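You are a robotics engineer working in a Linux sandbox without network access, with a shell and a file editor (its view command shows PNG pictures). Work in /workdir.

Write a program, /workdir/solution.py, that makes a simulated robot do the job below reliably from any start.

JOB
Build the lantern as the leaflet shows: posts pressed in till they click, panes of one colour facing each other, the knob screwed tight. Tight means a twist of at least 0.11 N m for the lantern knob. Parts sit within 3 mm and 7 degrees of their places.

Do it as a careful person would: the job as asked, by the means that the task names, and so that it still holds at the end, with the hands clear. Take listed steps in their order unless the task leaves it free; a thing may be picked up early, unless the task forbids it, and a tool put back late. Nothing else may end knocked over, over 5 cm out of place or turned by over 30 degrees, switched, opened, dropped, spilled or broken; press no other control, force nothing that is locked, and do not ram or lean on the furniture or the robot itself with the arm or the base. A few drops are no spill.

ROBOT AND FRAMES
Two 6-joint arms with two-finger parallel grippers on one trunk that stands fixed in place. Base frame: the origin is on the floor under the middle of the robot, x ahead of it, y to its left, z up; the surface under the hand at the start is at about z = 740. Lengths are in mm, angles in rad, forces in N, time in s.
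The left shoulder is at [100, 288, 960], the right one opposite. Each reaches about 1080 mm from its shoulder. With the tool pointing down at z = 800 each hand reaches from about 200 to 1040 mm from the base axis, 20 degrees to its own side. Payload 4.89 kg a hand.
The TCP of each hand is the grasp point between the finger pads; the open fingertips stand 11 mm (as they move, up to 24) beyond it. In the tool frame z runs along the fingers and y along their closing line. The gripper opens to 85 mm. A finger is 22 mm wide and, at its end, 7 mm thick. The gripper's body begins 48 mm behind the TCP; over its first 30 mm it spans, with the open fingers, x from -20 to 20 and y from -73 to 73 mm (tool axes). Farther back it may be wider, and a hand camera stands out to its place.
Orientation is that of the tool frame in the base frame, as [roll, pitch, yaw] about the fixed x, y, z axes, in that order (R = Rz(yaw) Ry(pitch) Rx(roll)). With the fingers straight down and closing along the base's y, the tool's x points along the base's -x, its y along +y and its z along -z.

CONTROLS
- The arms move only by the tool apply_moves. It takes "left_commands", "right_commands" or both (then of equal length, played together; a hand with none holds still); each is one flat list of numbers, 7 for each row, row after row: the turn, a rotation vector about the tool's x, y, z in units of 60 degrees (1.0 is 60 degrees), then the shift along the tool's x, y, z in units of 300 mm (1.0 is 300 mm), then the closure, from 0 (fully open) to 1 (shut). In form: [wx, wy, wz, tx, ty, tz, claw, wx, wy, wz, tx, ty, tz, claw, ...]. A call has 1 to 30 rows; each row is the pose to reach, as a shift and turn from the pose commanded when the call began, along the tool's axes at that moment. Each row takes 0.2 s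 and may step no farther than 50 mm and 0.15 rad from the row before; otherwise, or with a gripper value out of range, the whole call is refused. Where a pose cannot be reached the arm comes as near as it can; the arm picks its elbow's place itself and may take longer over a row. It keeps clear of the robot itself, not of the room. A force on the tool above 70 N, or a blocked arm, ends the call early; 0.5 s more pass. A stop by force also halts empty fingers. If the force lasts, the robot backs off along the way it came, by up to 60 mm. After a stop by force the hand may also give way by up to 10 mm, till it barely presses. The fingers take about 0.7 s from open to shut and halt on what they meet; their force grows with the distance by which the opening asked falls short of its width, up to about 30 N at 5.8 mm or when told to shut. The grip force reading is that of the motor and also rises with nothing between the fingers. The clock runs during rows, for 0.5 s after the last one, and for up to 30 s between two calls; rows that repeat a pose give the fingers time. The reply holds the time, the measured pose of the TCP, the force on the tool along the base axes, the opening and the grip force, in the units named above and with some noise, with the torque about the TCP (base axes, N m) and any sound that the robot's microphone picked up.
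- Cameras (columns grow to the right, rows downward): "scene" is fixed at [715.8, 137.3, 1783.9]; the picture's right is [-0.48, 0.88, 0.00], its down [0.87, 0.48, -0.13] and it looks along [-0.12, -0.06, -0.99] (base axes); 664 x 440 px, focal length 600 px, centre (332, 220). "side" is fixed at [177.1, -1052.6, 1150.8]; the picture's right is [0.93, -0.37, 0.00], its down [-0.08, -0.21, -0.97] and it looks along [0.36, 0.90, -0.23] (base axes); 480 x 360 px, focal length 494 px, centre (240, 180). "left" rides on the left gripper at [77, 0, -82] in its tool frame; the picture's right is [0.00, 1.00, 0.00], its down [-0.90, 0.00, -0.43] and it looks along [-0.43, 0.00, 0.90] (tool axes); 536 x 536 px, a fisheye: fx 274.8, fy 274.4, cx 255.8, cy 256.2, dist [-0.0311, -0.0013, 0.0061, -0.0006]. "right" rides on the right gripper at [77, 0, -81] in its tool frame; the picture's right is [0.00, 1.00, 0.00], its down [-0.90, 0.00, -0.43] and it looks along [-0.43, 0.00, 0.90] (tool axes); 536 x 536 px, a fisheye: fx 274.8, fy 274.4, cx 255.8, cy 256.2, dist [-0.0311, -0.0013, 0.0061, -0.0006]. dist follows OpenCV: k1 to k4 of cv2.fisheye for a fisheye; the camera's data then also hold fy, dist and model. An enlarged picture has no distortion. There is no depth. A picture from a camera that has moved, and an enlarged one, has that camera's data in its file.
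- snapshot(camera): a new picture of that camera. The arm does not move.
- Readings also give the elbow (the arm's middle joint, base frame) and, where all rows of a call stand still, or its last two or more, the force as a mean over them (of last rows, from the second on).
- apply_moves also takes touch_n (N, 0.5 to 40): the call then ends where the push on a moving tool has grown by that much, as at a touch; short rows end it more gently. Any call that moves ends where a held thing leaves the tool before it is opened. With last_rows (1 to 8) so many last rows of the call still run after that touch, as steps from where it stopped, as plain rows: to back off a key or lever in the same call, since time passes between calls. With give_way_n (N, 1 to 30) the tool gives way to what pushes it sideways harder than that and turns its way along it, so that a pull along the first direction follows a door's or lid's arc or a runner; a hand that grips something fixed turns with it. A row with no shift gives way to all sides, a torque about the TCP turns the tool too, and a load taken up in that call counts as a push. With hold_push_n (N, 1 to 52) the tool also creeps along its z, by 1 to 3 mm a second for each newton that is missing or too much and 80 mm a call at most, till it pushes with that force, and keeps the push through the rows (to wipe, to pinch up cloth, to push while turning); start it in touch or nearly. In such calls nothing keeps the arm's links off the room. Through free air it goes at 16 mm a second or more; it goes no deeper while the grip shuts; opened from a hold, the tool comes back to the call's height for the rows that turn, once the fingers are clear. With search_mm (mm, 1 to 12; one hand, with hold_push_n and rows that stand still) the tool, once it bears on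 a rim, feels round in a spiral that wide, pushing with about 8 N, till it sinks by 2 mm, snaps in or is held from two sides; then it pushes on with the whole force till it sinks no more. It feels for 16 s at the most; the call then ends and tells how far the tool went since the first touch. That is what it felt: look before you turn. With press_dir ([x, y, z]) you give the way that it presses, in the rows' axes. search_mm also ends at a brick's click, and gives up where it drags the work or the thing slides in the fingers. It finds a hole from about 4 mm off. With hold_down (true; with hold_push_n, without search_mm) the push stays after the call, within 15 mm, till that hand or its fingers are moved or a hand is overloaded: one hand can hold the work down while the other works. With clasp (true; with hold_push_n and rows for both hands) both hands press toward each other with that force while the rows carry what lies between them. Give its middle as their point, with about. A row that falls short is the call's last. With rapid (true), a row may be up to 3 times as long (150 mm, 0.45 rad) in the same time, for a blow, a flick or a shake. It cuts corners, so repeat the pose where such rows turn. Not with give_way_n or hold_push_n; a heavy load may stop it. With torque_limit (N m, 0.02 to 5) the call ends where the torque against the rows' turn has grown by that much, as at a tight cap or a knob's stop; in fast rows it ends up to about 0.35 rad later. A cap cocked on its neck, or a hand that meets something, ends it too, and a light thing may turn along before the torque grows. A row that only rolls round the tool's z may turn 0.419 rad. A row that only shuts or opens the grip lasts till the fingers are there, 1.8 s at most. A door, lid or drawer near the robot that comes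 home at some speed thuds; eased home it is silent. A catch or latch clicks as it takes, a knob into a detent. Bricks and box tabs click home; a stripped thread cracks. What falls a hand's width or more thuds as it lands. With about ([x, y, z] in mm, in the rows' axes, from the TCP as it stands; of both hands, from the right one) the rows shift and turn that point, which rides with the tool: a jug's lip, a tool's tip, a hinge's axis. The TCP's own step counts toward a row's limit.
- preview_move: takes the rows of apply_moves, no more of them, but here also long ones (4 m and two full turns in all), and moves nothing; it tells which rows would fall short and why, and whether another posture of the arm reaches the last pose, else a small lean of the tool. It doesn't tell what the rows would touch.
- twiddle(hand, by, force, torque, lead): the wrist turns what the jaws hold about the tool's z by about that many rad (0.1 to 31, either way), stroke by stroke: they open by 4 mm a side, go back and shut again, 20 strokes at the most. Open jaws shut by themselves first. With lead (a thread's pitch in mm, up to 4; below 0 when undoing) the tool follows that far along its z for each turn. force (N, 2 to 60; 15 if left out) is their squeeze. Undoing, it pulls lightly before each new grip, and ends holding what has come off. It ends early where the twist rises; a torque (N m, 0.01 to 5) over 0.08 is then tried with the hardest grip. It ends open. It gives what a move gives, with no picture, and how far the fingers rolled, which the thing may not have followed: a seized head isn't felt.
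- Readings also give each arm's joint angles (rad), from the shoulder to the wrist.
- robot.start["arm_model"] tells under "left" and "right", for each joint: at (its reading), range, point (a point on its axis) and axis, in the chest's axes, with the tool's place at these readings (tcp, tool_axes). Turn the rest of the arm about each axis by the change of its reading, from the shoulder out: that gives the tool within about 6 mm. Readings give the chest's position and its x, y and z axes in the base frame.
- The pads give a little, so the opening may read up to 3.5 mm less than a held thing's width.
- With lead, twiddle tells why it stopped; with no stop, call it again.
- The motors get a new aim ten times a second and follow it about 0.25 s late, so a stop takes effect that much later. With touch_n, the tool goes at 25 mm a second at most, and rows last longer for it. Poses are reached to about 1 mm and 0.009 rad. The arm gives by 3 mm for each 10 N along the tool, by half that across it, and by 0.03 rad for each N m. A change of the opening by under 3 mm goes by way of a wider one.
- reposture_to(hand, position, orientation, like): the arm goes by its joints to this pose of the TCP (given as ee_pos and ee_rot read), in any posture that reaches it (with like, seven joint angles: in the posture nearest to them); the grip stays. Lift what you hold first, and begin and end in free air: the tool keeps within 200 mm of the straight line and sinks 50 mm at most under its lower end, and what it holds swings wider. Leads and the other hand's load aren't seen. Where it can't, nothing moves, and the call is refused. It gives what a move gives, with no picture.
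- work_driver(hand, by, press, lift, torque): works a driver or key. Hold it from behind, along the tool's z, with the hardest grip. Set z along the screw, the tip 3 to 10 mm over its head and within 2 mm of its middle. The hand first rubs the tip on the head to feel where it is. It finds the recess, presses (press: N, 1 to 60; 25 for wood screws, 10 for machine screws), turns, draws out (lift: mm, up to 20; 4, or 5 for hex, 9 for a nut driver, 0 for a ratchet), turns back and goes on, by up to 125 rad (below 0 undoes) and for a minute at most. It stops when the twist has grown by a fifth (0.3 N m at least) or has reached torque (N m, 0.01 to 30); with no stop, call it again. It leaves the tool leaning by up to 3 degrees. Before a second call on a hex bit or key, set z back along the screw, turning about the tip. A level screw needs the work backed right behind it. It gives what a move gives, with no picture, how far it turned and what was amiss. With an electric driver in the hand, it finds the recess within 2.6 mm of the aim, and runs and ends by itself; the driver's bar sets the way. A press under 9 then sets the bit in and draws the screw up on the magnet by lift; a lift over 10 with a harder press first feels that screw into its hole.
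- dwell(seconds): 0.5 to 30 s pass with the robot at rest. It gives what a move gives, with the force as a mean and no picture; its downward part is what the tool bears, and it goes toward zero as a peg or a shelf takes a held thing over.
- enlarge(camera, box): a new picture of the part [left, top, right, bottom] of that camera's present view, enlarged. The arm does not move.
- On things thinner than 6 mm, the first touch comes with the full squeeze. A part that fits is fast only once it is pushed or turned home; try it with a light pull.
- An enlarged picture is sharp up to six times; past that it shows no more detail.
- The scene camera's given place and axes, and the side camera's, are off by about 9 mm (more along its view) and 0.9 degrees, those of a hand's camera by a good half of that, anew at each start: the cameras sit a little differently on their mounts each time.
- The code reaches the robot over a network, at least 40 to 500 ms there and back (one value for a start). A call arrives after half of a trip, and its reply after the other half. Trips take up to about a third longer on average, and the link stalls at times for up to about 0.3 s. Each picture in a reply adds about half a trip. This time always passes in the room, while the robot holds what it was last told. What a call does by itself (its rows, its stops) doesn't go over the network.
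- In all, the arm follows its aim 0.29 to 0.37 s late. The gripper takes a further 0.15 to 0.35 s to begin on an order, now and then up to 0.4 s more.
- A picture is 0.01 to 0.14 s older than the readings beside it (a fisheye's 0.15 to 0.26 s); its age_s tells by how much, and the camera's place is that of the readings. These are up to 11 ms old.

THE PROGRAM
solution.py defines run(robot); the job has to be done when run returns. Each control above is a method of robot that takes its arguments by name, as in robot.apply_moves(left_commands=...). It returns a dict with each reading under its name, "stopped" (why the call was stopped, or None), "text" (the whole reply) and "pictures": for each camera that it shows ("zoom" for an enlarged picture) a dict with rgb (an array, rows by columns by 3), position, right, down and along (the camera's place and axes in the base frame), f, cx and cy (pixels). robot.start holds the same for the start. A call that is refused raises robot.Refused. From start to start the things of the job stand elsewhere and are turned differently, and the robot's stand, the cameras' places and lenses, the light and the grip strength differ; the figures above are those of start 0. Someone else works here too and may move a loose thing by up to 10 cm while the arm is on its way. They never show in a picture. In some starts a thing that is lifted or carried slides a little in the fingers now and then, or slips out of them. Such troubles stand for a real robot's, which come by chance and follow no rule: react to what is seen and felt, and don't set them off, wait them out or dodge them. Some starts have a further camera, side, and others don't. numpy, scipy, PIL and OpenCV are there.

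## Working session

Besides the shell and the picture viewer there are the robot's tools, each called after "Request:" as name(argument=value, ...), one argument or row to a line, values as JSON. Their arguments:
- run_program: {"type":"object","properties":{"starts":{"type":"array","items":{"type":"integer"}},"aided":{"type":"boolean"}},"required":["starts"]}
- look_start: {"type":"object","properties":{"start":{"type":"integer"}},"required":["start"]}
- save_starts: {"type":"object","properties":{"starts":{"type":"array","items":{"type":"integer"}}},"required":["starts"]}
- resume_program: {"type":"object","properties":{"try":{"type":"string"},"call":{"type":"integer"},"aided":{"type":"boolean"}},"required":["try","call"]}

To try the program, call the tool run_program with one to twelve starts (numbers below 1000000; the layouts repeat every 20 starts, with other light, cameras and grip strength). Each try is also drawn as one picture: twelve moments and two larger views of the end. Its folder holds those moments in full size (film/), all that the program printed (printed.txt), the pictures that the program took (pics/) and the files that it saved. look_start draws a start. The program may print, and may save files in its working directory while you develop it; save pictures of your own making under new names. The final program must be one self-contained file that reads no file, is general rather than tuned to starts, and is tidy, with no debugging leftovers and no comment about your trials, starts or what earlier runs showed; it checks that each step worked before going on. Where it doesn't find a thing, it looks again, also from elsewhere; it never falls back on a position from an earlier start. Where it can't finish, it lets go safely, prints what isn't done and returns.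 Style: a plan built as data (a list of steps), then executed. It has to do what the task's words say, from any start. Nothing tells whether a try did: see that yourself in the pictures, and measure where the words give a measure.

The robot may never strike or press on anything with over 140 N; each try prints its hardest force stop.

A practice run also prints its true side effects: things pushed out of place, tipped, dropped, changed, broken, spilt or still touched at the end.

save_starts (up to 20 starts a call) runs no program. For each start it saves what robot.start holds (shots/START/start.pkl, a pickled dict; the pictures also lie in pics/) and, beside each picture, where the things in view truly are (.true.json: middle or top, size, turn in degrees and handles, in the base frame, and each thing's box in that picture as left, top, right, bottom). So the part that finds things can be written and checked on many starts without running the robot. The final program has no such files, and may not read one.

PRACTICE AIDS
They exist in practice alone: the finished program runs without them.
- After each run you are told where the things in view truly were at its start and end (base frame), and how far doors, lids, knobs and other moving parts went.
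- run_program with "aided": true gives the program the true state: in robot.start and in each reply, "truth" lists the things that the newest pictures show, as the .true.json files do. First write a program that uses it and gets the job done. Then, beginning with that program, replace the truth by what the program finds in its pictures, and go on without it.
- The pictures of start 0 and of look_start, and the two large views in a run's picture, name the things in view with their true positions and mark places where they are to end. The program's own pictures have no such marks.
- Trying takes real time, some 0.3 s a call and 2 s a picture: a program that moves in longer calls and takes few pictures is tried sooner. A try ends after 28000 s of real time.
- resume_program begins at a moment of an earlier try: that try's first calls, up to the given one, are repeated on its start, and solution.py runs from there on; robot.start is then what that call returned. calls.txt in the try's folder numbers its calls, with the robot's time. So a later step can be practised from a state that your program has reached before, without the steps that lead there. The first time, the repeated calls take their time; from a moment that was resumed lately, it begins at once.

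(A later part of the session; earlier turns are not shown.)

```bash
cd /workdir && cat src/e_builder.py
```

```text
# ---------------------------------------------------------------- building

def filling(part, pose):
    """Points that fill the part's bounding box, or its cylinder if it is round."""
    low, high = part.solid.min(0), part.solid.max(0)
    points = box(*(np.linspace(a, b, int((b - a) / 6) + 2) for a, b in zip(low, high)))
    if not part.period:
        points[:, :2] *= np.minimum(1, high[0] / (np.hypot(*points[:, :2].T) + 1e-9))[:, None]
    return pose(points)


def surroundings(part, pose, margin):
    """Points that enclose the part with a margin to its sides."""
    half = part.solid[:, :2].max(0) + margin
    return pose(box(half[0], half[1], (0, part.height)) if part.period else drum(half[0], (0, part.height)))


class Builder:
    def __init__(self, robot):
        self.robot = robot
        self.hands = [Hand(robot, "left"), Hand(robot, "right")]
        self.hand = None
        self.base = None                                     # pose of the lantern's base
        self.built = []                                      # (part, its pose in the base's frame)
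        self.sightings = {part: [] for part in LOOSE_PARTS}  # where each part may be, likeliest first
        self.racks = {}
        self.clutter = np.zeros((0, 3))                      # points on things that are no parts of the lantern

    # ---- getting about

    def use(self, hand):
        """Makes this the working hand and parks the other one."""
        if hand is not self.hand:
            self.hand = self.hands[hand is self.hands[0]]
            self.park()
            self.hand = hand
        return hand

    def park(self):
        side = max(self.hand.start[1], 360) if self.hand.sign > 0 else -400
        self.travel(Pose([480, side, TABLE + 330], pointing_down(0)))

    def hand_for(self, source):
        """Puts the hand to work that best reaches both this point and the top of the lantern."""
        def strain(hand):
            points = source + 130 * UP, self.base.p + 280 * UP
            crossing = max(0, -hand.sign * self.base.p[1] - 170)
            return max(hand.stretch(Pose(p, pointing_down(0))) for p in points) + 2 * crossing - 30 * (hand is self.hand)

        return self.use(min(self.hands, key=strain))

    def things(self, lantern=True):
        """All known things, each with its pose."""
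        things = [*self.racks.items(), *((part, pose) for part, poses in self.sightings.items() for pose in poses)]
        if lantern and self.base:
            things += [(BASE, self.base)] + [(part, self.base * place) for part, place in self.built]
        return things

    def obstacles(self, but=None, lantern=True):
        """Points in all known things, without the loose part at the pose given."""
        return np.concatenate([self.clutter] + [filling(part, pose) for part, pose in self.things(lantern) if not (
            but and part in LOOSE_PARTS and apart(pose.p, but.p) < 15)])

    def travel(self, goal, rest=0):
        """Rises, crosses over everything on the way and comes down to the goal."""
        hand, start = self.hand, self.hand.aim
        points = self.obstacles()
        way = (goal.p - start.p)[:2]
        share = np.clip((points - start.p)[:, :2] @ way / (way @ way + 1e-9), 0, 1)
        near = np.hypot(*((points - start.p)[:, :2] - np.outer(share, way)).T) < 140
        tallest = points[near, 2].max(initial=TABLE + 40) if self.racks else TABLE + 130
        level = tallest + (goal.p[2] - (goal * hand.hold)(hand.load.solid)[:, 2].min() + HOVER if hand.load else 55)
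        speed = 30.0 if hand.load else 45.0
        legs = [(goal.at_height(max(level, goal.p[2])), speed), (goal, 25.0)]
        if start.p[2] < level - 3:
            legs[:0] = [(start.at_height(min(level, start.p[2] + 25)), 9.0), (start.at_height(level), 25.0)]
        hand.follow(legs, rest)
        if np.linalg.norm(hand.tool.p - goal.p) > 10:
            raise Trouble(f"the {hand.side} hand cannot reach {goal.p.round()}")

    def roomiest(self, tools, opening, obstacles):
        """The index of the tool pose with most room and an easy posture, and that room."""
        rooms = np.array([clearance(tool, opening, obstacles) for tool in tools])
        twists = np.array([abs(tool.yaw - self.hand.easy_yaw(tool.p)) for tool in tools])
        leans = np.array([np.pi - tool.tilt for tool in tools])
        best = int(np.argmax(np.minimum(rooms, 18) - 5 * twists - 25 * leans - 99 * (twists > 2.0)))
        return best, rooms[best]

    # ---- finding things

    def lookout(self, x, y):
        """A whole picture from high above the working hand's half of the table."""
        self.travel(Pose([x, y * self.hand.sign, TABLE + 330], pointing_down(0)), REST)
        return self.hand.look()

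    def scan(self, views, part):
        """Poses of the part anywhere on the table, each with its score, best first."""
        return search(views, part, Pose([560, 0, TABLE]), 420, 3.0, any_turn=True, count=5)

    def find_base(self):
        for spot in (spot for pair in LOOKOUTS for spot in pair):
            for hand in self.hands[::-1]:
                self.use(hand)
                pose, score = self.scan([self.lookout(*spot)], BASE)[0]
                if score > 0.45:
                    self.base = Pose(pose.p, spin(nearest(pose.yaw, QUARTER)))
                    return
        raise Trouble("the base is not in sight")

    def calibrate(self, hand):
        """Finds how the hand's camera really sits on its mount, from several views of the base."""
        self.use(hand)
        sights = []
        for yaw, aside, height in CALIBRATION_VIEWS:
            spot = self.base.p + spin(yaw * hand.sign) @ [0.25 * height, aside * hand.sign, 26 + height]
            spot[1] = hand.sign * max(hand.sign * spot[1], -260)
            self.travel(hand.within_reach(Pose(spot, pointing_down(yaw * hand.sign))), REST)
            view = hand.look(surroundings(BASE, self.base, 25))
            pose, agreement = search([view], BASE, self.base, 30, 1.5, count=1)[0]
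            if agreement < 0.15:
                self.find_base()
                raise Trouble("the base is not where it was seen")
            sights.append((view, BASE.edges))
        base, correction = self.base, Pose()
        for reach in (25, 6):
            cameras = [view.camera * correction for view, _ in sights]
            x, agreement = adjust(sights, lambda x: [camera.nudged(x[:6]).inverse() * base.nudged(x[6:])
                                                     for camera in cameras],
                                  [6, 6, 8, 0.015, 0.015, 0.015, 15, 15, 0, 0, 0, 0.05], reach)
            base, correction = base.nudged(x[6:]), correction.nudged(x[:6])
        if agreement < 0.65:
            self.find_base()
            raise Trouble(f"the {hand.side} camera's views of the base disagree")
        hand.correction, self.base = hand.correction * correction, base

    def survey(self, kinds=KINDS, index=0, ruled_out=()):
        """Looks over the table with both hands and notes where the things of these kinds are."""
        views = []
        for hand in sorted(self.hands, key=lambda hand: hand is not self.hand):
            self.use(hand)
            views += [self.lookout(*spot) for spot in LOOKOUTS[index]]
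        for kind in kinds:
            taken = [filling(part, pose) for part, pose in self.things() if kind not in (part, part.rack)]
            taken = np.concatenate(taken + [[pose.p] for pose in ruled_out])
            found = [(pose, score * (1 if np.hypot(*(taken - pose.p)[:, :2].T).min() > 10 else 0.3))
                     for pose, score in self.scan(views, kind)]
            pose, score = max(found, key=lambda result: result[1])
            for part in (part for part in LOOSE_PARTS if kind in (part, part.rack)):
                self.sightings[part] = [] if score < 0.15 else self.slots(views, part, pose) if part.rack else [pose]
            if kind not in LOOSE_PARTS and score >= 0.15:
                self.racks[kind] = pose
        self.map_clutter(views)

    def slots(self, views, part, rack):
        """The places in the rack where the part may stand, those that show its colour first."""
        rack = Pose(rack.p, spin(nearest(rack.yaw, np.pi)))
        poses = [rack * Pose([x, 0, part.foot], spin(0 if part is POST else QUARTER)) for x in SLOTS]
        top = np.outer(np.linspace(-0.6, 0.6, 7), part.solid.max(0) * [1, 0, 0]) + 90 * UP

        def shows_colour(pose):
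            return np.concatenate([[0], *(view.sample(part.edges[0].tint, pose(top)) for view in views)]).mean()

        return sorted(poses, key=lambda pose: -min(shows_colour(pose), 0.5))

    def map_clutter(self, views):
        """Notes the places that look like neither bare table nor a known thing."""
        known = [surroundings(part, pose, 8) for part, pose in self.things()]
        xs, ys = np.arange(220, 960, 6.0), np.arange(-560, 560, 6.0)
        odd, bare = np.zeros((2, len(xs), len(ys)), bool)
        for view in views:
            view = view.without(known)
            colours, seen = view.flat(view.rgb, xs, ys, TABLE + 10)
            plain = (np.ptp(colours, axis=2) < 0.2 * colours.max(2)) & (colours.max(2) > 0.5)
            odd, bare = odd | (seen > 0) & ~plain, bare | (seen > 0) & plain
        rows, columns = np.nonzero(odd & ~bare)
        self.clutter = np.c_[xs[rows], ys[columns], np.full(len(rows), TABLE + 38)]

    def lantern_sights(self, view, with_load=True):
        """The edges of the lantern that are fit to measure it by, each with the view that masks what hides them."""
        hand, members = self.hand, [(BASE, Pose())] + self.built
        if hand.load and with_load:
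            view = view.without([surroundings(hand.load, hand.tool * hand.hold, 2),
                                 surroundings(hand.load, (hand.tool * hand.hold).shifted(-12 * UP), 2)])
        parts = [part for part, _ in members]
        shown = members[parts.index(FRAME):] if FRAME in parts else [m for m in members if m[0] in (BASE, POST)]
        sights = []
        for part, place in shown:
            hiding = [surroundings(other, self.base * spot, 1.5 + 3 * (other is BASE)) for other, spot in members
                      if spot is not place and (spot.p[2] + other.height > place.p[2] + part.height + 1
                                                or other is BASE and part is FRAME)]
            sights.append((view.without(hiding), placed(pin(110, 119) if part is POST else part.edges, place)))
        return sights

    def lantern_window(self):
        top = max([26] + [place.p[2] + part.height for part, place in self.built])
        low = 120 if any(part is FRAME for part, _ in self.built) else 20
        return self.base(np.r_[box(76, 76, (low, low + 20)), box(60, 60, (low, top))])

    def measure_lantern(self):
        """Updates the lantern's pose from here, searching wider if it has moved; tells how far it had."""
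        before = self.base
        pose, agreement = fit(self.lantern_sights(self.hand.look(self.lantern_window())), before, [3, 3, 0, 0, 0, 0.04], 8)
        if agreement > 0.5:
            self.base = pose
            return apart(pose.p, before.p)
        for spot in (None, *LOOKOUTS[0], *LOOKOUTS[1]):
            view = self.lookout(*spot) if spot else self.hand.look()
            edges = [edge for _, edges in self.lantern_sights(view) for edge in edges]
            found = []
            for guess in candidates(view, edges, before.p, 150, before.yaw + np.arange(-11, 12) * 0.07, 2.5, 4):
                self.base = guess
                found.append(fit(self.lantern_sights(view), guess, [4, 4, 0, 0, 0, 0.05], 5))
            self.base, agreement = max(found, key=lambda result: result[1])
            if agreement > 0.45:
                return 99.0
            self.base = before
        raise Trouble("the lantern is not in sight")

    # ---- picking up

    def beside_lantern(self, pose):
        return np.abs(self.base.inverse()(pose.p)[:2]).max() < 65 + 75

    def grasps(self, part, pose):
        """The ways to take the part, each as the part's pose turned by its symmetry and the tool's pose."""
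        hand, options = self.hand, []
        for yaw in (pose.yaw + np.arange(0, 6.28, part.period)) if part.period else np.arange(-5, 6) * 0.35:
            turned = Pose(pose.p, spin(yaw))
            for lean in (0, 0.4, -0.4) if part is KNOB and self.beside_lantern(pose) else (0,):
                options.append((turned, turned * Pose([0, -hand.sign * part.bar, part.grip],
                                                      turn([0, lean, 0]) @ pointing_down(0))))
        return options

    def hover_over(self, part, guess):
        """Looks at the place from above; gives the part's pose and the grasp, or None if the part isn't there."""
        hand = self.hand
        for _ in range(3):
            options = self.grasps(part, guess)
            guess, grasp = options[self.roomiest([tool for _, tool in options], part.opening, self.obstacles(guess))[0]]
            hand.opening = part.opening
            views = []
            for aside in (30, -30) if part.lean else (0,):
                self.travel(hand.within_reach(grasp.shifted(guess.R @ [0, aside, part.height - part.grip + 115])), REST)
                views.append(hand.look(surroundings(part, guess, 22)))
            pose, agreement = search(views, part, guess, 20, 1.0)[0]
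            if agreement > 0.45:
                middle = Pose(pose([0, 0, part.grip]) - part.grip * UP, spin(pose.yaw))
                return pose, middle * guess.inverse() * grasp
            if part.rack:
                return None
            guess, agreement = search([hand.look()], part, guess, 130, 2.0, any_turn=True)[0]
            if agreement < 0.45 or apart(guess.p, self.base.p) < 70:
                return None
            self.sightings[part][0] = guess
        return None

    def locate(self, part):
        """Finds the part and leaves the working hand above it; gives the part's pose and the grasp."""
        ruled_out = []
        for index in range(len(LOOKOUTS) + 1):
            while self.sightings[part]:
                guess = self.sightings[part][0]
                self.hand_for(guess.p)
                found = self.hover_over(part, guess)
                if found:
                    self.sightings[part][0] = found[0]
                    return found
                self.sightings[part].pop(0)
                ruled_out += [] if part.rack else [guess]
            if index < len(LOOKOUTS):
                self.survey([part.rack or part], index, ruled_out)
        raise Trouble(f"the {part.name} is not in sight")

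    def take(self, part):
        """Grips the part where it stands."""
        pose, grasp = self.locate(part)
        hand = self.hand
        hand.follow([(grasp.shifted(UP * (part.height - part.grip + 70)), 15.0)])
        if hand.feel(grasp.shifted(8 * UP), 6) or hand.feel(grasp, 6, REST):
            raise Trouble(f"the fingers met something on the way to the {part.name}")
        pose, agreement = fit([(hand.look(surroundings(part, pose, 5)), part.edges)], pose,
                              [not part.seen_edge_on, 1, 0, part.lean / 3, 0, 0.005 * bool(part.period)], 2.5)
        if agreement < 0.3:
            raise Trouble(f"the {part.name} is not between the fingers")
        hold, planned = hand.tool.inverse() * pose, grasp.inverse() * pose
        hold.p[1] = hand.sign * part.bar
        if part is not HOOD:
            hold.R = turn([0, turn_of(planned.R @ pointing_down(0))[1], 0]) @ pointing_down(0)
        hand.close_on(part, hold, pose)

    def measure_hold(self):
        """Updates how the part sits in the fingers; it may have slid down between them."""
        hand, part = self.hand, self.hand.load
        if part.seen_edge_on:
            return
        pose = hand.tool * hand.hold
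        view = hand.look(np.r_[surroundings(part, pose, 3), surroundings(part, pose.shifted(-15 * UP), 3)])
        pose, found = hand.tool * hand.hold, []
        spread = [0.4, 0.25, 5, 0.02 if part.bar else 0.003, 0.012, part.swivel * bool(part.period)]
        for slide in range(0, int(part.height - part.grip) + 22, 4):
            guess = pose.shifted(-slide * UP)
            seen, agreement = fit([(view, part.held_edges or part.edges)], guess, spread, 3,
                                  guess.inverse()(hand.tool.p))
            found.append((agreement - 0.003 * slide, seen))
        agreement, seen = max(found, key=lambda result: result[0])
        if agreement > 0.25:
            hand.hold = hand.tool.inverse() * seen

    # ---- putting down

    def rise(self, part):
        """Takes the open hand up from the part, to where its camera sees it."""
        hand = self.hand
        hand.follow([(hand.aim.shifted(25 * UP), 8.0), (hand.aim.shifted(UP * (part.height - part.grip + 110)), 25.0)],
                    REST)

    def release(self):
        part, self.hand.load = self.hand.load, None
        self.hand.grip(part.opening)
        self.rise(part)

    def work_in(self, target, entry, slack, clicks=False):
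        """Lowers the load from above to the target pose, working it in if it catches; tells whether it is home."""
        hand, part = self.hand, self.hand.load

        def proud():
            return (hand.tool * hand.hold).p[2] - target.p[2]

        def home():
            return "snap" in hand.sounds and proud() < 7 if clicks else proud() < slack

        goal, hand.sounds = target * hand.hold.inverse(), ""
        hand.follow([(goal.at_height(hand.aim.p[2] - 2), 10.0)])
        if not hand.feel(goal.shifted(UP * (entry + 5)), part.push):
            hand.feel(goal.shifted(-8 * UP), part.push)
        for radius in (1.5, 2.5):
            if not home():
                hand.follow([(hand.aim, 1.0)], 2)
                self.measure_hold()
            if part.seen_edge_on and proud() > entry + 3:
                hand.hold = hand.tool.inverse() * (hand.tool * hand.hold).at_height(target.p[2] + entry)
            if home() or proud() > entry + 6:
                break
            middle = hand.aim
            hand.play([middle.shifted(spin(0.52 * k) @ [radius * min(1, k / 5), 0, 0]) for k in range(1, 25)]
                      + [middle] * 2, hold_push_n=0.7 * part.push, press_dir=list(-UP @ middle.R))
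            if proud() > 1 or not home():
                hand.feel(hand.aim.shifted(-UP * (proud() + 8)), part.push)
        if home() or proud() < slack:
            return True
        hand.follow([(hand.aim.shifted(UP * max(5, entry + 12 - proud())), 8.0)])
        return False

    def set_down(self, pose):
        """Lowers the load by touch to this pose on the table or in its rack, and lets go."""
        hand, part = self.hand, self.hand.load
        entry = part.rack.height - part.foot if part.rack and pose.tilt < 1 else 0
        for aside in (0, 2.5, -2.5):
            self.travel((pose * hand.hold.inverse()).shifted(UP * (entry + HOVER)), REST)
            self.measure_hold()
            if self.work_in(pose * Pose([aside, 0, 0]), entry, max(6, entry - 8)):
                break
        self.release()

    def free_spot(self, here, room):
        """A place on the table near this pose with that much room around it, or as much as there is."""
        obstacles = np.unique(self.obstacles(here)[:, :2] // 4, axis=0) * 4 + 2
        spots = [spot for spot in box(np.arange(320, max(self.base.p[0], 560), 15), np.arange(-330, 330, 15), [TABLE])
                 if apart(spot, self.base.p) > 180 and self.hand.stretch(Pose(spot + 150 * UP, pointing_down(0))) < STRETCH]
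        return max(spots, key=lambda spot: min(np.hypot(*(obstacles - spot[:2]).T).min(), room)
                   - 0.03 * apart(spot, here.p))[:2]

    def make_room(self, part):
        """Moves the part to a free place if it lies too near the lantern to be gripped once that is built."""
        if not self.beside_lantern(self.locate(part)[0]):
            return
        self.take(part)
        here = self.hand.source
        pose = Pose([*self.free_spot(here, 65), TABLE], here.R)
        self.set_down(pose)
        self.sightings[part] = [pose]

    def seat_options(self, part, place):
        """The part's place in the base's frame, turned by its symmetry so that the tool has most room."""
        places = [Pose(place.p, place.R @ spin(yaw)) for yaw in np.arange(0, 6.28, part.period or QUARTER)]
        tools = [self.base * place * self.hand.hold.inverse() for place in places]
        return places[self.roomiest(tools, part.opening, self.obstacles(self.hand.source, lantern=False))[0]]

    def line_up(self, part, place):
        """Brings the load above its place and measures both."""
        hand = self.hand
        for _ in range(4):
            above = (self.base * place * hand.hold.inverse()).shifted(UP * (part.entry + HOVER))
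            self.travel(above.shifted(above.R @ [0, 3.5 * hand.hold.p[1] * bool(part.bar), 0]), REST)
            if part.bar:
                moved = self.measure_lantern()
                self.travel(above, REST)
                self.measure_hold()
            else:
                self.measure_hold()
                moved = self.measure_lantern()
            if moved < 6:
                return
        raise Trouble("the lantern cannot be measured")

    def seat(self, part, place):
        """Takes the part and seats it; the fingers stay shut. Gives its place, turned as it was used."""
        self.take(part)
        place = self.seat_options(part, place)
        for aside in (0, 0, 2, -2):
            self.line_up(part, place)
            if self.work_in(self.base * place * Pose([aside, 0, 0]), part.entry, part.slack, part.clicks):
                return place
        raise Trouble(f"the {part.name} does not go into its place")

    def confirm(self, part, place):
        """Checks in a picture that the released part sits in its place."""
        hand = self.hand
        for poses in self.sightings.values():
            poses[:] = [pose for pose in poses if apart(pose.p, hand.source.p) > 15]
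        self.built.append((part, place))
        self.measure_lantern()
        expected = self.base * place
        seen, agreement = fit([(hand.look(surroundings(part, expected, 8)), part.edges)], expected,
                              [2, 2, 0, 0, 0, 0.02 * bool(part.period)], 3)
        if agreement < 0.25 or apart(seen.p, expected.p) > 2.5:
            self.built.pop()
            raise Trouble(f"the {part.name} does not sit in its place")

    def insert(self, part, place):
        place = self.seat(part, place)
        self.release()
        self.confirm(part, place)

    def run_down(self):
        """Spins the knob some turns and brings the open hand back to mid range; tells whether it met resistance."""
        hand = self.hand
        hand.read(self.robot.twiddle(hand=hand.side, by=31, lead=PITCH, torque=0.08))
        stopped = bool(hand.stopped)
        hand.resume(hand.tool)
        hand.opening = KNOB.opening
        hand.roll(hand.wrist - 1.0, 0.35)
        return stopped

    def tighten(self):
        """Turns the knob in small steps, pressing the lantern onto the table; tells whether it is then tight."""
        hand = self.hand
        hand.grip(0)
        if hand.width < KNOB.width - 4:
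            raise Trouble("the knob is not between the fingers")
        hand.play([hand.aim.shifted(-2.9 * UP)] * 2)
        step = 0.04
        for _ in range(8):
            hand.roll(step, 0.03)
            twist = hand.twist()
            if twist > TIGHT + 0.05:
                break
            step = min((TIGHT + 0.07 - twist) / 0.6, 0.15)
        hand.play([hand.aim.shifted(2.9 * UP)] * 2)
        hand.grip(KNOB.opening)
        return twist > TIGHT + 0.02

    def screw_on(self, part, place):
        """Sets the knob on the stud and turns it until the wrist feels that it is tight."""
        self.make_room(part)
        self.seat(part, place.shifted(THREAD * UP))
        self.hand.load = None
        if not any(self.run_down() and self.tighten() for _ in range(6)):
            raise Trouble("the knob does not get tight")
        self.rise(part)
        self.confirm(part, place)

    def back_off(self):
        """Leaves the working hand empty and raised; a part that it holds goes back to where it came from."""
        hand = self.hand
        if hand.load:
            self.set_down(hand.source)
        else:
            hand.grip(max(hand.opening, hand.width + 12) if hand.width < 70 else 85)
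            hand.follow([(hand.aim.at_height(max(hand.aim.p[2], TABLE + 240)), 12.0)])

    def withdraw(self):
        for hand in self.hands:
            self.hand = hand
            self.park()
```

```bash
cd /workdir && cat src/f_rescue.py src/g_plan.py; cat w/m_drop2.py; cat w/devtail.py
```

```text
# ---------------------------------------------------------------- parts that have slipped

@dataclass
class Pick:
    """A way to take a fallen part."""
    cost: float
    opening: float
    entering: Pose  # the tool when the fingers are round the part
    closing: Pose   # the tool when they shut
    pose: Pose      # the part, turned by its symmetry
    hold: Pose
    lean: float


class Rescue:
    """Finds a part that has slipped out of the fingers and, if it has fallen over, stands it where it came from."""

    def __init__(self, builder, part, home):
        self.builder, self.part, self.home = builder, part, home
        self.obstacles = builder.obstacles(home)
        self.farthest = max(filling(*thing)[:, 0].max() for thing in builder.things())

    def run(self):
        for _ in range(6):
            try:
                pose = self.find()
                if pose is None:
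                    return
                self.handle(pose)
            except Trouble as trouble:
                print(f"standing up the {self.part.name}: {trouble}")
                self.builder.back_off()

    # ---- finding it

    def stands(self, pose):
        return pose.tilt < 0.09 and (not self.part.rack or any(
            part is self.part and np.linalg.norm(pose.p - known.p) < 8 for part, known in self.builder.things()))

    def look_round(self, centre, radius, least):
        """The poses round the centre in which such a part seems to lie, the likeliest first."""
        hand, views, found = self.builder.hand_for(centre), [], []
        for x, y in ((-20, 0), (60, 70), (60, -70)):
            spot = [centre[0] + x, centre[1] + y, TABLE + 130 + radius]
            self.builder.travel(hand.within_reach(Pose(spot, pointing_down(0))), REST)
            views.append(hand.look(centre + box(radius, radius, 30)))
        for pose, score in search_fallen(views, self.part, centre, radius):
            if score > least and all(apart(pose(self.part.middle), other(self.part.middle)) > 28 for other in found):
                found.append(pose)
        return [pose for pose in found if not self.stands(pose)]

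    def find(self):
        for centre in (self.home.p, self.builder.base.p):
            for guess in self.look_round(centre, 170, 0.15)[:2]:
                for pose in self.look_round(guess(self.part.middle), 70, 0.35 if self.part.rack else 0.22):
                    return pose
        return None

    # ---- choosing a way

    def cost(self, tool, opening, obstacles):
        """How awkward this pose of the tool is; infinite if it is out of reach or has no room."""
        hand = self.builder.hand
        outward = (tool.p - hand.shoulder) * [1, 1, 0] / apart(tool.p, hand.shoulder)
        pitch = np.arctan2(tool.R[:, 2] @ outward, -tool.R[2, 2])
        lean, twist, wrist = np.pi - tool.tilt, abs(tool.yaw - hand.easy_yaw(tool.p)), tool([0, 0, -WRIST])
        if (lean > 1.1 or abs(pitch) > 1.0 or twist > 2.3 or hand.stretch(tool.shifted(100 * UP)) > STRETCH
                or not 250 < wrist[0] < max(self.farthest, tool.p[0]) + 60):
            return np.inf
        forearm = wrist - 100 * (outward * np.cos(pitch) + UP * np.sin(pitch))
        room = min(clearance(tool, opening, obstacles), np.linalg.norm(obstacles - forearm, axis=1).min() - 75,
                   forearm[2] - TABLE - 75)
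        floor = min(tool(solid)[:, 2].min() for solids in gripper_solids(opening) for solid in solids) - TABLE + 4
        return 8 / room + 4 / floor + lean + abs(pitch) + 0.3 * twist if min(room, floor) > 0.5 else np.inf

    def picks(self, pose):
        """The ways to take the part as it lies. A flat pane is first tipped up with the lower finger."""
        part, tumble = self.part, TUMBLES[self.part]
        obstacles = np.r_[self.obstacles, filling(part, pose)]
        for flip, yaw, (x, z, lean), roll, (opening, lift) in product(
                (0, np.pi)[:1 + part.seen_edge_on], part.turns, tumble.holds, (0, np.pi), tumble.openings):
            turned = pose.nudged(np.array([0, 0, 0, 0, flip, 0]), part.middle) * Pose(R=spin(yaw))
            grasp = Pose([x, 0, z], turn([0, lean, 0]) @ pointing_down(roll)) * Pose([0, 0, -PAD])
            entering = closing = level = turned * grasp
            if lift:
                upward, far_edge = np.sign(level.R[2, 1]), grasp.inverse()(part.solid)[:, 2].max()
                closing = level.nudged(np.array([0, 0, 0, upward * lift, 0, 0]), np.array([0, 0, far_edge]))
                entering = Pose(level([0, 0, 3]), closing.R) * Pose([0, upward * (opening / 2 - 5.5), -11.5])
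            cost = self.cost(entering, opening, obstacles) + 2 * lift + 0.05 * abs(z - part.middle[2] - 15)
            if cost < np.inf and all(clearance(closing.shifted(share * (entering.p - closing.p)), opening, self.obstacles) > 0.5
                                     for share in (0, 0.4, 0.7, 0.85)):
                yield Pick(cost, opening, entering, closing, turned, grasp.inverse(), lean)

    def at_home(self, pick):
        """The part's poses where it came from; a pane that is held askew enters its slot corner first."""
        tip = 0.4 * pick.lean * self.part.seen_edge_on
        return [(self.home * Pose(R=spin(yaw))).nudged(np.array([30 * tip, 0, 0, 0, -tip, 0]), self.part.solid[0])
                for yaw in self.part.turns]

    def best_way(self, pose, targets):
        """The cost, the pick and the target of the easiest way from this pose to one of targets(pick)."""
        ways = [(pick.cost + self.cost(target * pick.hold.inverse(), self.part.opening, self.obstacles), pick, target)
                for pick in sorted(self.picks(pose), key=lambda pick: pick.cost)[:12] for target in targets(pick)]
        return min(ways, key=lambda way: way[0], default=(np.inf, None, None))

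    def halfway_poses(self, pose):
        """Where the part could be laid if it cannot be stood up at once; those that allow that, the best first."""
        part = self.part
        if part.seen_edge_on:
            rack = self.builder.racks[part.rack]
            x, y, z = rack.inverse()(pose(part.middle))
            poses = [pose.shifted(rack.R @ [0, side - y, 0]) for side in (-35, 35) if abs(z - part.rack.height) < 5]
        else:
            spot = self.builder.free_spot(self.home, 100)
            poses = [Pose([*spot, TABLE + part.width / 2], spin(yaw) @ turn([0, -QUARTER, 0])) * Pose(-part.middle)
                     for yaw in np.arange(8) * np.pi / 4]
        costs = [self.best_way(pose, self.at_home)[0] for pose in poses]
        return [poses[k] for k in np.argsort(costs) if costs[k] < np.inf]

    # ---- doing it

    def handle(self, pose):
        cost, pick, target = self.best_way(pose, self.at_home)
        if cost == np.inf:
            poses = self.halfway_poses(pose)
            if poses and self.part.seen_edge_on:
                return self.drag(pose, poses[0])
            cost, pick, target = self.best_way(pose, lambda pick: poses[:4])
        if cost == np.inf:
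            raise Trouble("there is no room to take it")
        return self.carry(pick, target)

    def drag(self, pose, target):
        """Slides a pane that lies flat on its holder, with the fingertips, until it juts out."""
        hand, by = self.builder.hand, target.p - pose.p
        yaw = nearest(self.builder.racks[self.part.rack].yaw, np.pi)
        tool = Pose(pose(self.part.middle) - 0.5 * by + 25 * UP, pointing_down(yaw))
        hand.opening = 13
        self.builder.travel(tool.shifted(30 * UP))
        if not hand.feel(tool.shifted(-6 * UP), 3) or hand.tool.p[2] > tool.p[2] + 6:
            raise Trouble("the fingers did not come to rest on it")
        hand.play([hand.aim.shifted(by * k / 12) for k in range(1, 13)], hold_push_n=4)
        self.builder.rise(self.part)

    def carry(self, pick, target):
        hand, part = self.builder.hand, self.part
        hand.opening = pick.opening
        self.builder.travel(pick.entering * Pose([0, 0, -55]))
        if hand.feel(pick.entering, 3):
            hand.follow([(hand.aim * Pose([0, 0, -1]), 1.0)], 2)
        short = hand.tool.p - pick.entering.p
        if np.linalg.norm(short) > 9:
            hand.follow([(hand.aim * Pose([0, 0, -40]), 8.0)])
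            raise Trouble("the fingers met something on the way to it")
        hand.follow([(pick.closing.shifted(short), 5.0)], 2)
        hand.close_on(part, pick.hold.shifted(-short @ pick.closing.R * [1, 0, 1]), pick.pose)
        if not part.seen_edge_on:
            hand.follow([(hand.aim.shifted(15 * UP), 5.0)], REST)
            pose = hand.tool * hand.hold
            pose, agreement = fit([(hand.look(surroundings(part, pose, 5)), TUMBLES[part].edges)], pose,
                                  [2, 0.3, 2, 0.005, 0.04, 0], 4, part.middle)
            hand.hold = hand.tool.inverse() * pose if agreement > 0.3 else hand.hold
        self.builder.set_down(target)


# ---------------------------------------------------------------- the plan

def place(x, y, z, yaw=0.0):
    return Pose([x, y, z], spin(yaw))


def make_plan(builder):
    """The steps as (what is done, action, arguments), in the leaflet's order."""
    left, right = builder.hands
    return [
        ("find the base", builder.find_base, ()),
        ("tune the right camera", builder.calibrate, (right,)),
        ("tune the left camera", builder.calibrate, (left,)),
        ("find the parts", builder.survey, ()),
        ("lay the knob within reach", builder.make_room, (KNOB,)),
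        ("set the dish into the ring", builder.insert, (DISH, place(0, 0, 26))),
        ("stand the candle in the dish", builder.insert, (CANDLE, place(0, 0, 30))),
        ("press in the first post", builder.insert, (POST, place(48, -48, 16))),
        ("press in the second post", builder.insert, (POST, place(48, 48, 16))),
        ("press in the third post", builder.insert, (POST, place(-48, -48, 16))),
        ("press in the fourth post", builder.insert, (POST, place(-48, 48, 16))),
        ("slide in the first orange pane", builder.insert, (ORANGE, place(48, 0, 26, QUARTER))),
        ("slide in the second orange pane, facing it", builder.insert, (ORANGE, place(-48, 0, 26, QUARTER))),
        ("slide in the first green pane", builder.insert, (GREEN, place(0, -48, 26))),
        ("slide in the second green pane, facing it", builder.insert, (GREEN, place(0, 48, 26))),
        ("lay the frame on the posts", builder.insert, (FRAME, place(0, 0, 126))),
        ("set the hood into the frame", builder.insert, (HOOD, place(0, 0, 131))),
        ("screw the knob tight", builder.screw_on, (KNOB, place(0, 0, 179))),
    ]


def carry_out(builder, title, action, arguments):
    """Tries one step a few times; tells whether it is done."""
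    for _ in range(TRIES):
        try:
            action(*arguments)
            return True
        except (Trouble, builder.robot.Refused) as trouble:
            print(f"{title}: {trouble}")
            try:
                builder.back_off()
                if isinstance(trouble, Slip) and trouble.part in TUMBLES:
                    Rescue(builder, trouble.part, trouble.source).run()
            except (Trouble, builder.robot.Refused) as further:
                print(f"{title}: {further}")
    return False


def run(robot):
    builder = Builder(robot)
    plan = make_plan(builder)
    while plan and carry_out(builder, *plan[0]):
        plan.pop(0)
    carry_out(builder, "take the hands away", builder.withdraw, ())
    print("Not done: " + "; ".join(step[0] for step in plan) if plan else "The lantern is built.")
_take = Builder.take
_DROPS = {'left': 0}
def take(B, part):
    _take(B, part)
    if not _DROPS['left']: return
    _DROPS['left'] -= 1
    hand, rng = B.hand, _DROPS['rng']
    start = hand.aim
    level = TABLE + 135 + part.grip + HOVER
    way = (B.base.p - start.p) * [1, 1, 0]; way /= np.linalg.norm(way)
    poses = [start.shifted(UP * 25 * k / 3) for k in (1, 2, 3)]
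    n = int((level - poses[-1].p[2]) / 25) + 1
    z0 = poses[-1].p[2]
    off = np.r_[rng.normal(0, 5 if part is POST else 2, 2), 0]
    poses += [start.at_height(z0 + (level - z0) * k / n).shifted(off) for k in range(1, n + 1)]
    poses += [poses[-1].shifted(way * 28 * k) for k in range(1, 5)]
    k = int(rng.integers(4, len(poses) - 3)) if part.rack else len(poses) - 5
    back, rows = hand.aim.inverse(), []
    poses = poses[:k + 5]
    for i, pose in enumerate(poses):
        step = back * pose
        rows += [*turn_of(step.R) / (np.pi / 3), *step.p / 300, 1 if i < k else 1 - (part.width + 8) / 85]
    hand.read(B.robot.apply_moves(**{f"{hand.side}_commands": [float(v) for v in rows]}))
    hand.aim = poses[-1] if not hand.stopped else hand.tool
    hand.grip(0)
    hand.follow([(hand.aim, 1.0)])
Builder.take = take
def _with_drop(action):
    def act(*a):
        if _DROPS.get('step') is not a[-1]:
            _DROPS['step'] = a[-1]; _DROPS['left'] = 1
        action(*a)
    return act
_make_plan = make_plan
def make_plan(B):
    _DROPS['rng'] = np.random.default_rng(int(abs(B.hands[0].start[0] * 1000 + B.hands[0].white[0] * 77)))
    plan = _make_plan(B)
    def knob(part, _):
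        B.take(part); B.set_down(B.hand.source)
    return plan[:4] + [('knob', _with_drop(knob), (KNOB, Pose()))] + [(t, _with_drop(a), g) for t, a, g in plan[7:15]]
def run(robot):
    builder = Builder(robot)
    for step in make_plan(builder):
        if not carry_out(builder, *step): print('FAILED', step[0]); break
    carry_out(builder, "take the hands away", builder.withdraw, ())


# ==== development tail
import pickle, time, traceback, sys
_run=run
def run(robot):
    LOG=open('log.txt','w'); OUT=[]; S={'T':robot.start.get('truth') or [],'t':0,'n':0,'B':None}
    np.set_printoptions(precision=2,suppress=True,linewidth=200)
    def log(*a): print(*a,file=LOG,flush=True)
    G=Builder.__init__.__globals__
    def P(p): return f"[{p.p[0]:.1f} {p.p[1]:.1f} {p.p[2]:.1f} y{np.degrees(p.yaw):.1f}]"
    def rel(h): return f"[{h.p[0]:.2f} {h.p[1]:.2f} {h.p[2]:.1f} r{np.degrees(turn_of(h.R@pointing_down(0))).round(1)}]"
    def tr(name,p):
        c=[t for t in S['T'] if t['name'].endswith(name) or name in t['name'] and name=='post holder']
        if not c: return ''
        t=min(c,key=lambda t:apart(t['centre'],p.p))
        return f"true({t['centre'][0]-p.p[0]:+.1f} {t['centre'][1]-p.p[1]:+.1f} {t['foot_top_z'][0]-p.p[2]:+.1f} y{np.degrees(nearest(np.radians(t['yaw'])-p.yaw,QUARTER)):+.1f} t{t['tilt']})"
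    class Proxy:
        start=robot.start; Refused=robot.Refused
        def __getattr__(s,k):
            def f(**a):
                r=getattr(robot,k)(**a); S['n']+=1; S['t']=r.get('t',S['t'])
                T=r.get('truth')
                if T: S['T']=T+[u for u in S['T'] if u['name'] not in {t['name'] for t in T}]
                x=[l[:130] for l in r.get('text','').split('\n') if l and not l.startswith(('left_','right_','chest','t:','left j','right j','stops so far'))]
                x=[l[:100] for l in x]; x=[('touch' if 'as much as was asked' in l else l) for l in x]
                if x and k not in('enlarge','snapshot'):
                    h=S['B'].hand; log(f'      #{S["n"]} {S["t"]} {k}',r.get(h.side+'_ee_pos'),'F',r.get(h.side+'_wrist_force'),'w',r.get(h.side+'_gripper_width'),x)
                return r
            return f
    def wrap(cls,name,after):
        old=getattr(cls,name)
        def new(self,*a,**k):
            r=old(self,*a,**k); after(self,r,*a); return r
        setattr(cls,name,new)
    oi=Builder.__init__
    def init(self,r): S['B']=self; oi(self,r)
    Builder.__init__=init
    def onlook(h,view,*a):
        pic=dict(view.lens); pic['rgb']=cv2.imencode('.png',pic['rgb'],[cv2.IMWRITE_PNG_COMPRESSION,1])[1]; B=S['B']
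        t=lambda p:None if p is None else (p.p.copy(),p.R.copy())
        OUT.append(dict(side=h.side,tag=sys._getframe(2).f_code.co_name,pic=pic,camera=t(view.camera),tool=t(h.tool),width=h.width,white=h.white,truth=S['T'],
            base=t(B.base),built=[(p.name,t(q)) for p,q in B.built],load=h.load and h.load.name,hold=t(h.hold),call=S['n'],fits=[]))
    wrap(Hand,'look',onlook)
    of=G['fit']
    def fit2(sights,guess,*a,**k):
        p,q=of(sights,guess,*a,**k); S['q']=q; S['fit']=p
        if OUT: OUT[-1]['fits'].append(((guess.p,guess.R),(p.p,p.R),q))
        return p,q
    G['fit']=fit2
    oa=G['adjust']
    def adj2(*a):
        x,q=oa(*a); S['aq']=q; return x,q
    G['adjust']=adj2
    def bestq(): return max([f[2] for f in OUT[-1]['fits']] or [0])
    V=lambda: f'v{len(OUT)-1} q{bestq():.2f}'
    wrap(Builder,'find_base',lambda B,r:log('  base',V(),P(B.base),tr('base',B.base)))
    wrap(Builder,'calibrate',lambda B,r,h:log('  calib',h.side,h.correction.p,np.degrees(turn_of(h.correction.R)),'q%.2f'%S['aq'],P(B.base),tr('base',B.base)))
    wrap(Builder,'survey',lambda B,r,*a:log('  survey',f'v{len(OUT)-1}',*[f'\n     {p.name} {P(v[0])} {tr(p.name,v[0])}' if v else f'\n     {p.name} NONE' for p,v in B.sightings.items()]))
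    wrap(Builder,'hover_over',lambda B,r,p,g:log('  look',B.hand.side,V(),*((P(r[0]),tr(p.name,r[0])) if r else ('MISS',P(g)))))
    wrap(Builder,'take',lambda B,r,p:log('  took',V(),P(B.hand.source),'w',B.hand.width,'hold',rel(B.hand.hold)))
    wrap(Builder,'measure_hold',lambda B,r:B.hand.load.seen_edge_on or log('  hold',V(),rel(B.hand.hold),tr(B.hand.load.name,B.hand.tool*B.hand.hold)))
    wrap(Builder,'measure_lantern',lambda B,r:log('  lantern',V(),P(B.base),'moved %.1f'%r,tr('base',B.base),'' if not(B.hand.load and B.hand.load.seen_edge_on) else '\n  hold '+V()+' '+rel(B.hand.hold)+' '+tr(B.hand.load.name,B.hand.tool*B.hand.hold)))
    wrap(Builder,'work_in',lambda B,r,pl,*a:log('  lowered',r,((B.hand.tool*B.hand.hold).p-pl.p).round(1),tr(B.hand.load.name,pl)))
    wrap(Builder,'confirm',lambda B,r,p,pl:log('  confirm',V(),(S['fit'].p-(B.base*pl).p)[:2].round(1),tr(p.name,B.base*pl)))
    def fall(part,p):
        c=[t for t in S['T'] if t['name'].endswith(part.name)]; m=p(part.middle)
        t=min(c,key=lambda t:np.linalg.norm(t['centre']-m)) if c else None
        return f"{m.round()} t{np.degrees(p.tilt):.0f}"+(f" true({(t['centre']-m).round()} t{t['tilt']})" if t else '')
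    osf=G['search_fallen']
    def sf(views,part,centre,radius):
        F=osf(views,part,centre,radius); K=[]
        for p,q in F:
            if q>.15 and all(apart(p(part.middle),o(part.middle))>28 for o,_ in K): K.append((p,q))
        log(f'    search r{radius} v{len(OUT)-1}',*[f'| q{q:.2f} {fall(part,p)}' for p,q in K if p.tilt>.09 or not part.rack or part is not POST][:3]); return F
    G['search_fallen']=sf
    ocarry=Rescue.carry
    def carry(R,pick,target):
        log(f'    carry #{S["n"]} cost {pick.cost:.1f} open {pick.opening} lean {pick.lean} at {pick.hold.inverse()([0,0,PAD]).round()} tool {P(pick.entering)} lean {np.pi-pick.entering.tilt:.2f} -> {P(target)} tilt {target.tilt:.2f} tool {P(target*pick.hold.inverse())}')
        ocarry(R,pick,target)
    Rescue.carry=carry
    wrap(Rescue,'drag',lambda R,r,a,b:log('    dragged',(b.p-a.p).round()))
    wrap(Rescue,'run',lambda R,r:log('    rescue over #',S['n']))
    def ontwist(h,r):
        x=robot.dwell(seconds=0.5); S['n']+=1
        log('      twist %.3f'%r,'wrist %.2f'%h.wrist,h.tool.p,'F',x[h.side+'_wrist_force'],'w',h.width,h.sounds)
    wrap(Hand,'twist',ontwist)
    op=Hand.play
    def play(h,poses,**o):
        op(h,poses,**o)
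        if 'hold_push_n' in o: log('      wiggled to',h.tool.p)
    Hand.play=play
    ot=robot.twiddle
    def tw(s,**a):
        r=ot(**a); S['n']+=1; h=S['B'].hand
        log(f'      #{S["n"]} twiddle',r.get(h.side+'_ee_pos'),r.get(h.side+'_ee_rot'),'T',r.get(h.side+'_ft_torque'),'w',r.get(h.side+'_gripper_width'),r.get('fingers rolled'),[l for l in r['text'].split('\n') if l and not l.startswith(('left_','right_','chest','t:','left j','right j','stops so far'))])
        return r
    Proxy.twiddle=tw
    oc=G['carry_out']
    def co(B,title,*a):
        log(f'{title} (#{S["n"]} t={S["t"]})'); return oc(B,title,*a)
    G['carry_out']=co
    G['print']=lambda *a,**k:(log('!!',*a),sys.stdout.write(' '.join(map(str,a))+'\n')) if not k else __builtins__['print'](*a,**k) if isinstance(__builtins__,dict) else __builtins__.print(*a,**k)
    try: _run(Proxy())
    finally: pickle.dump(dict(views=OUT),open('views.pkl','wb'))
```

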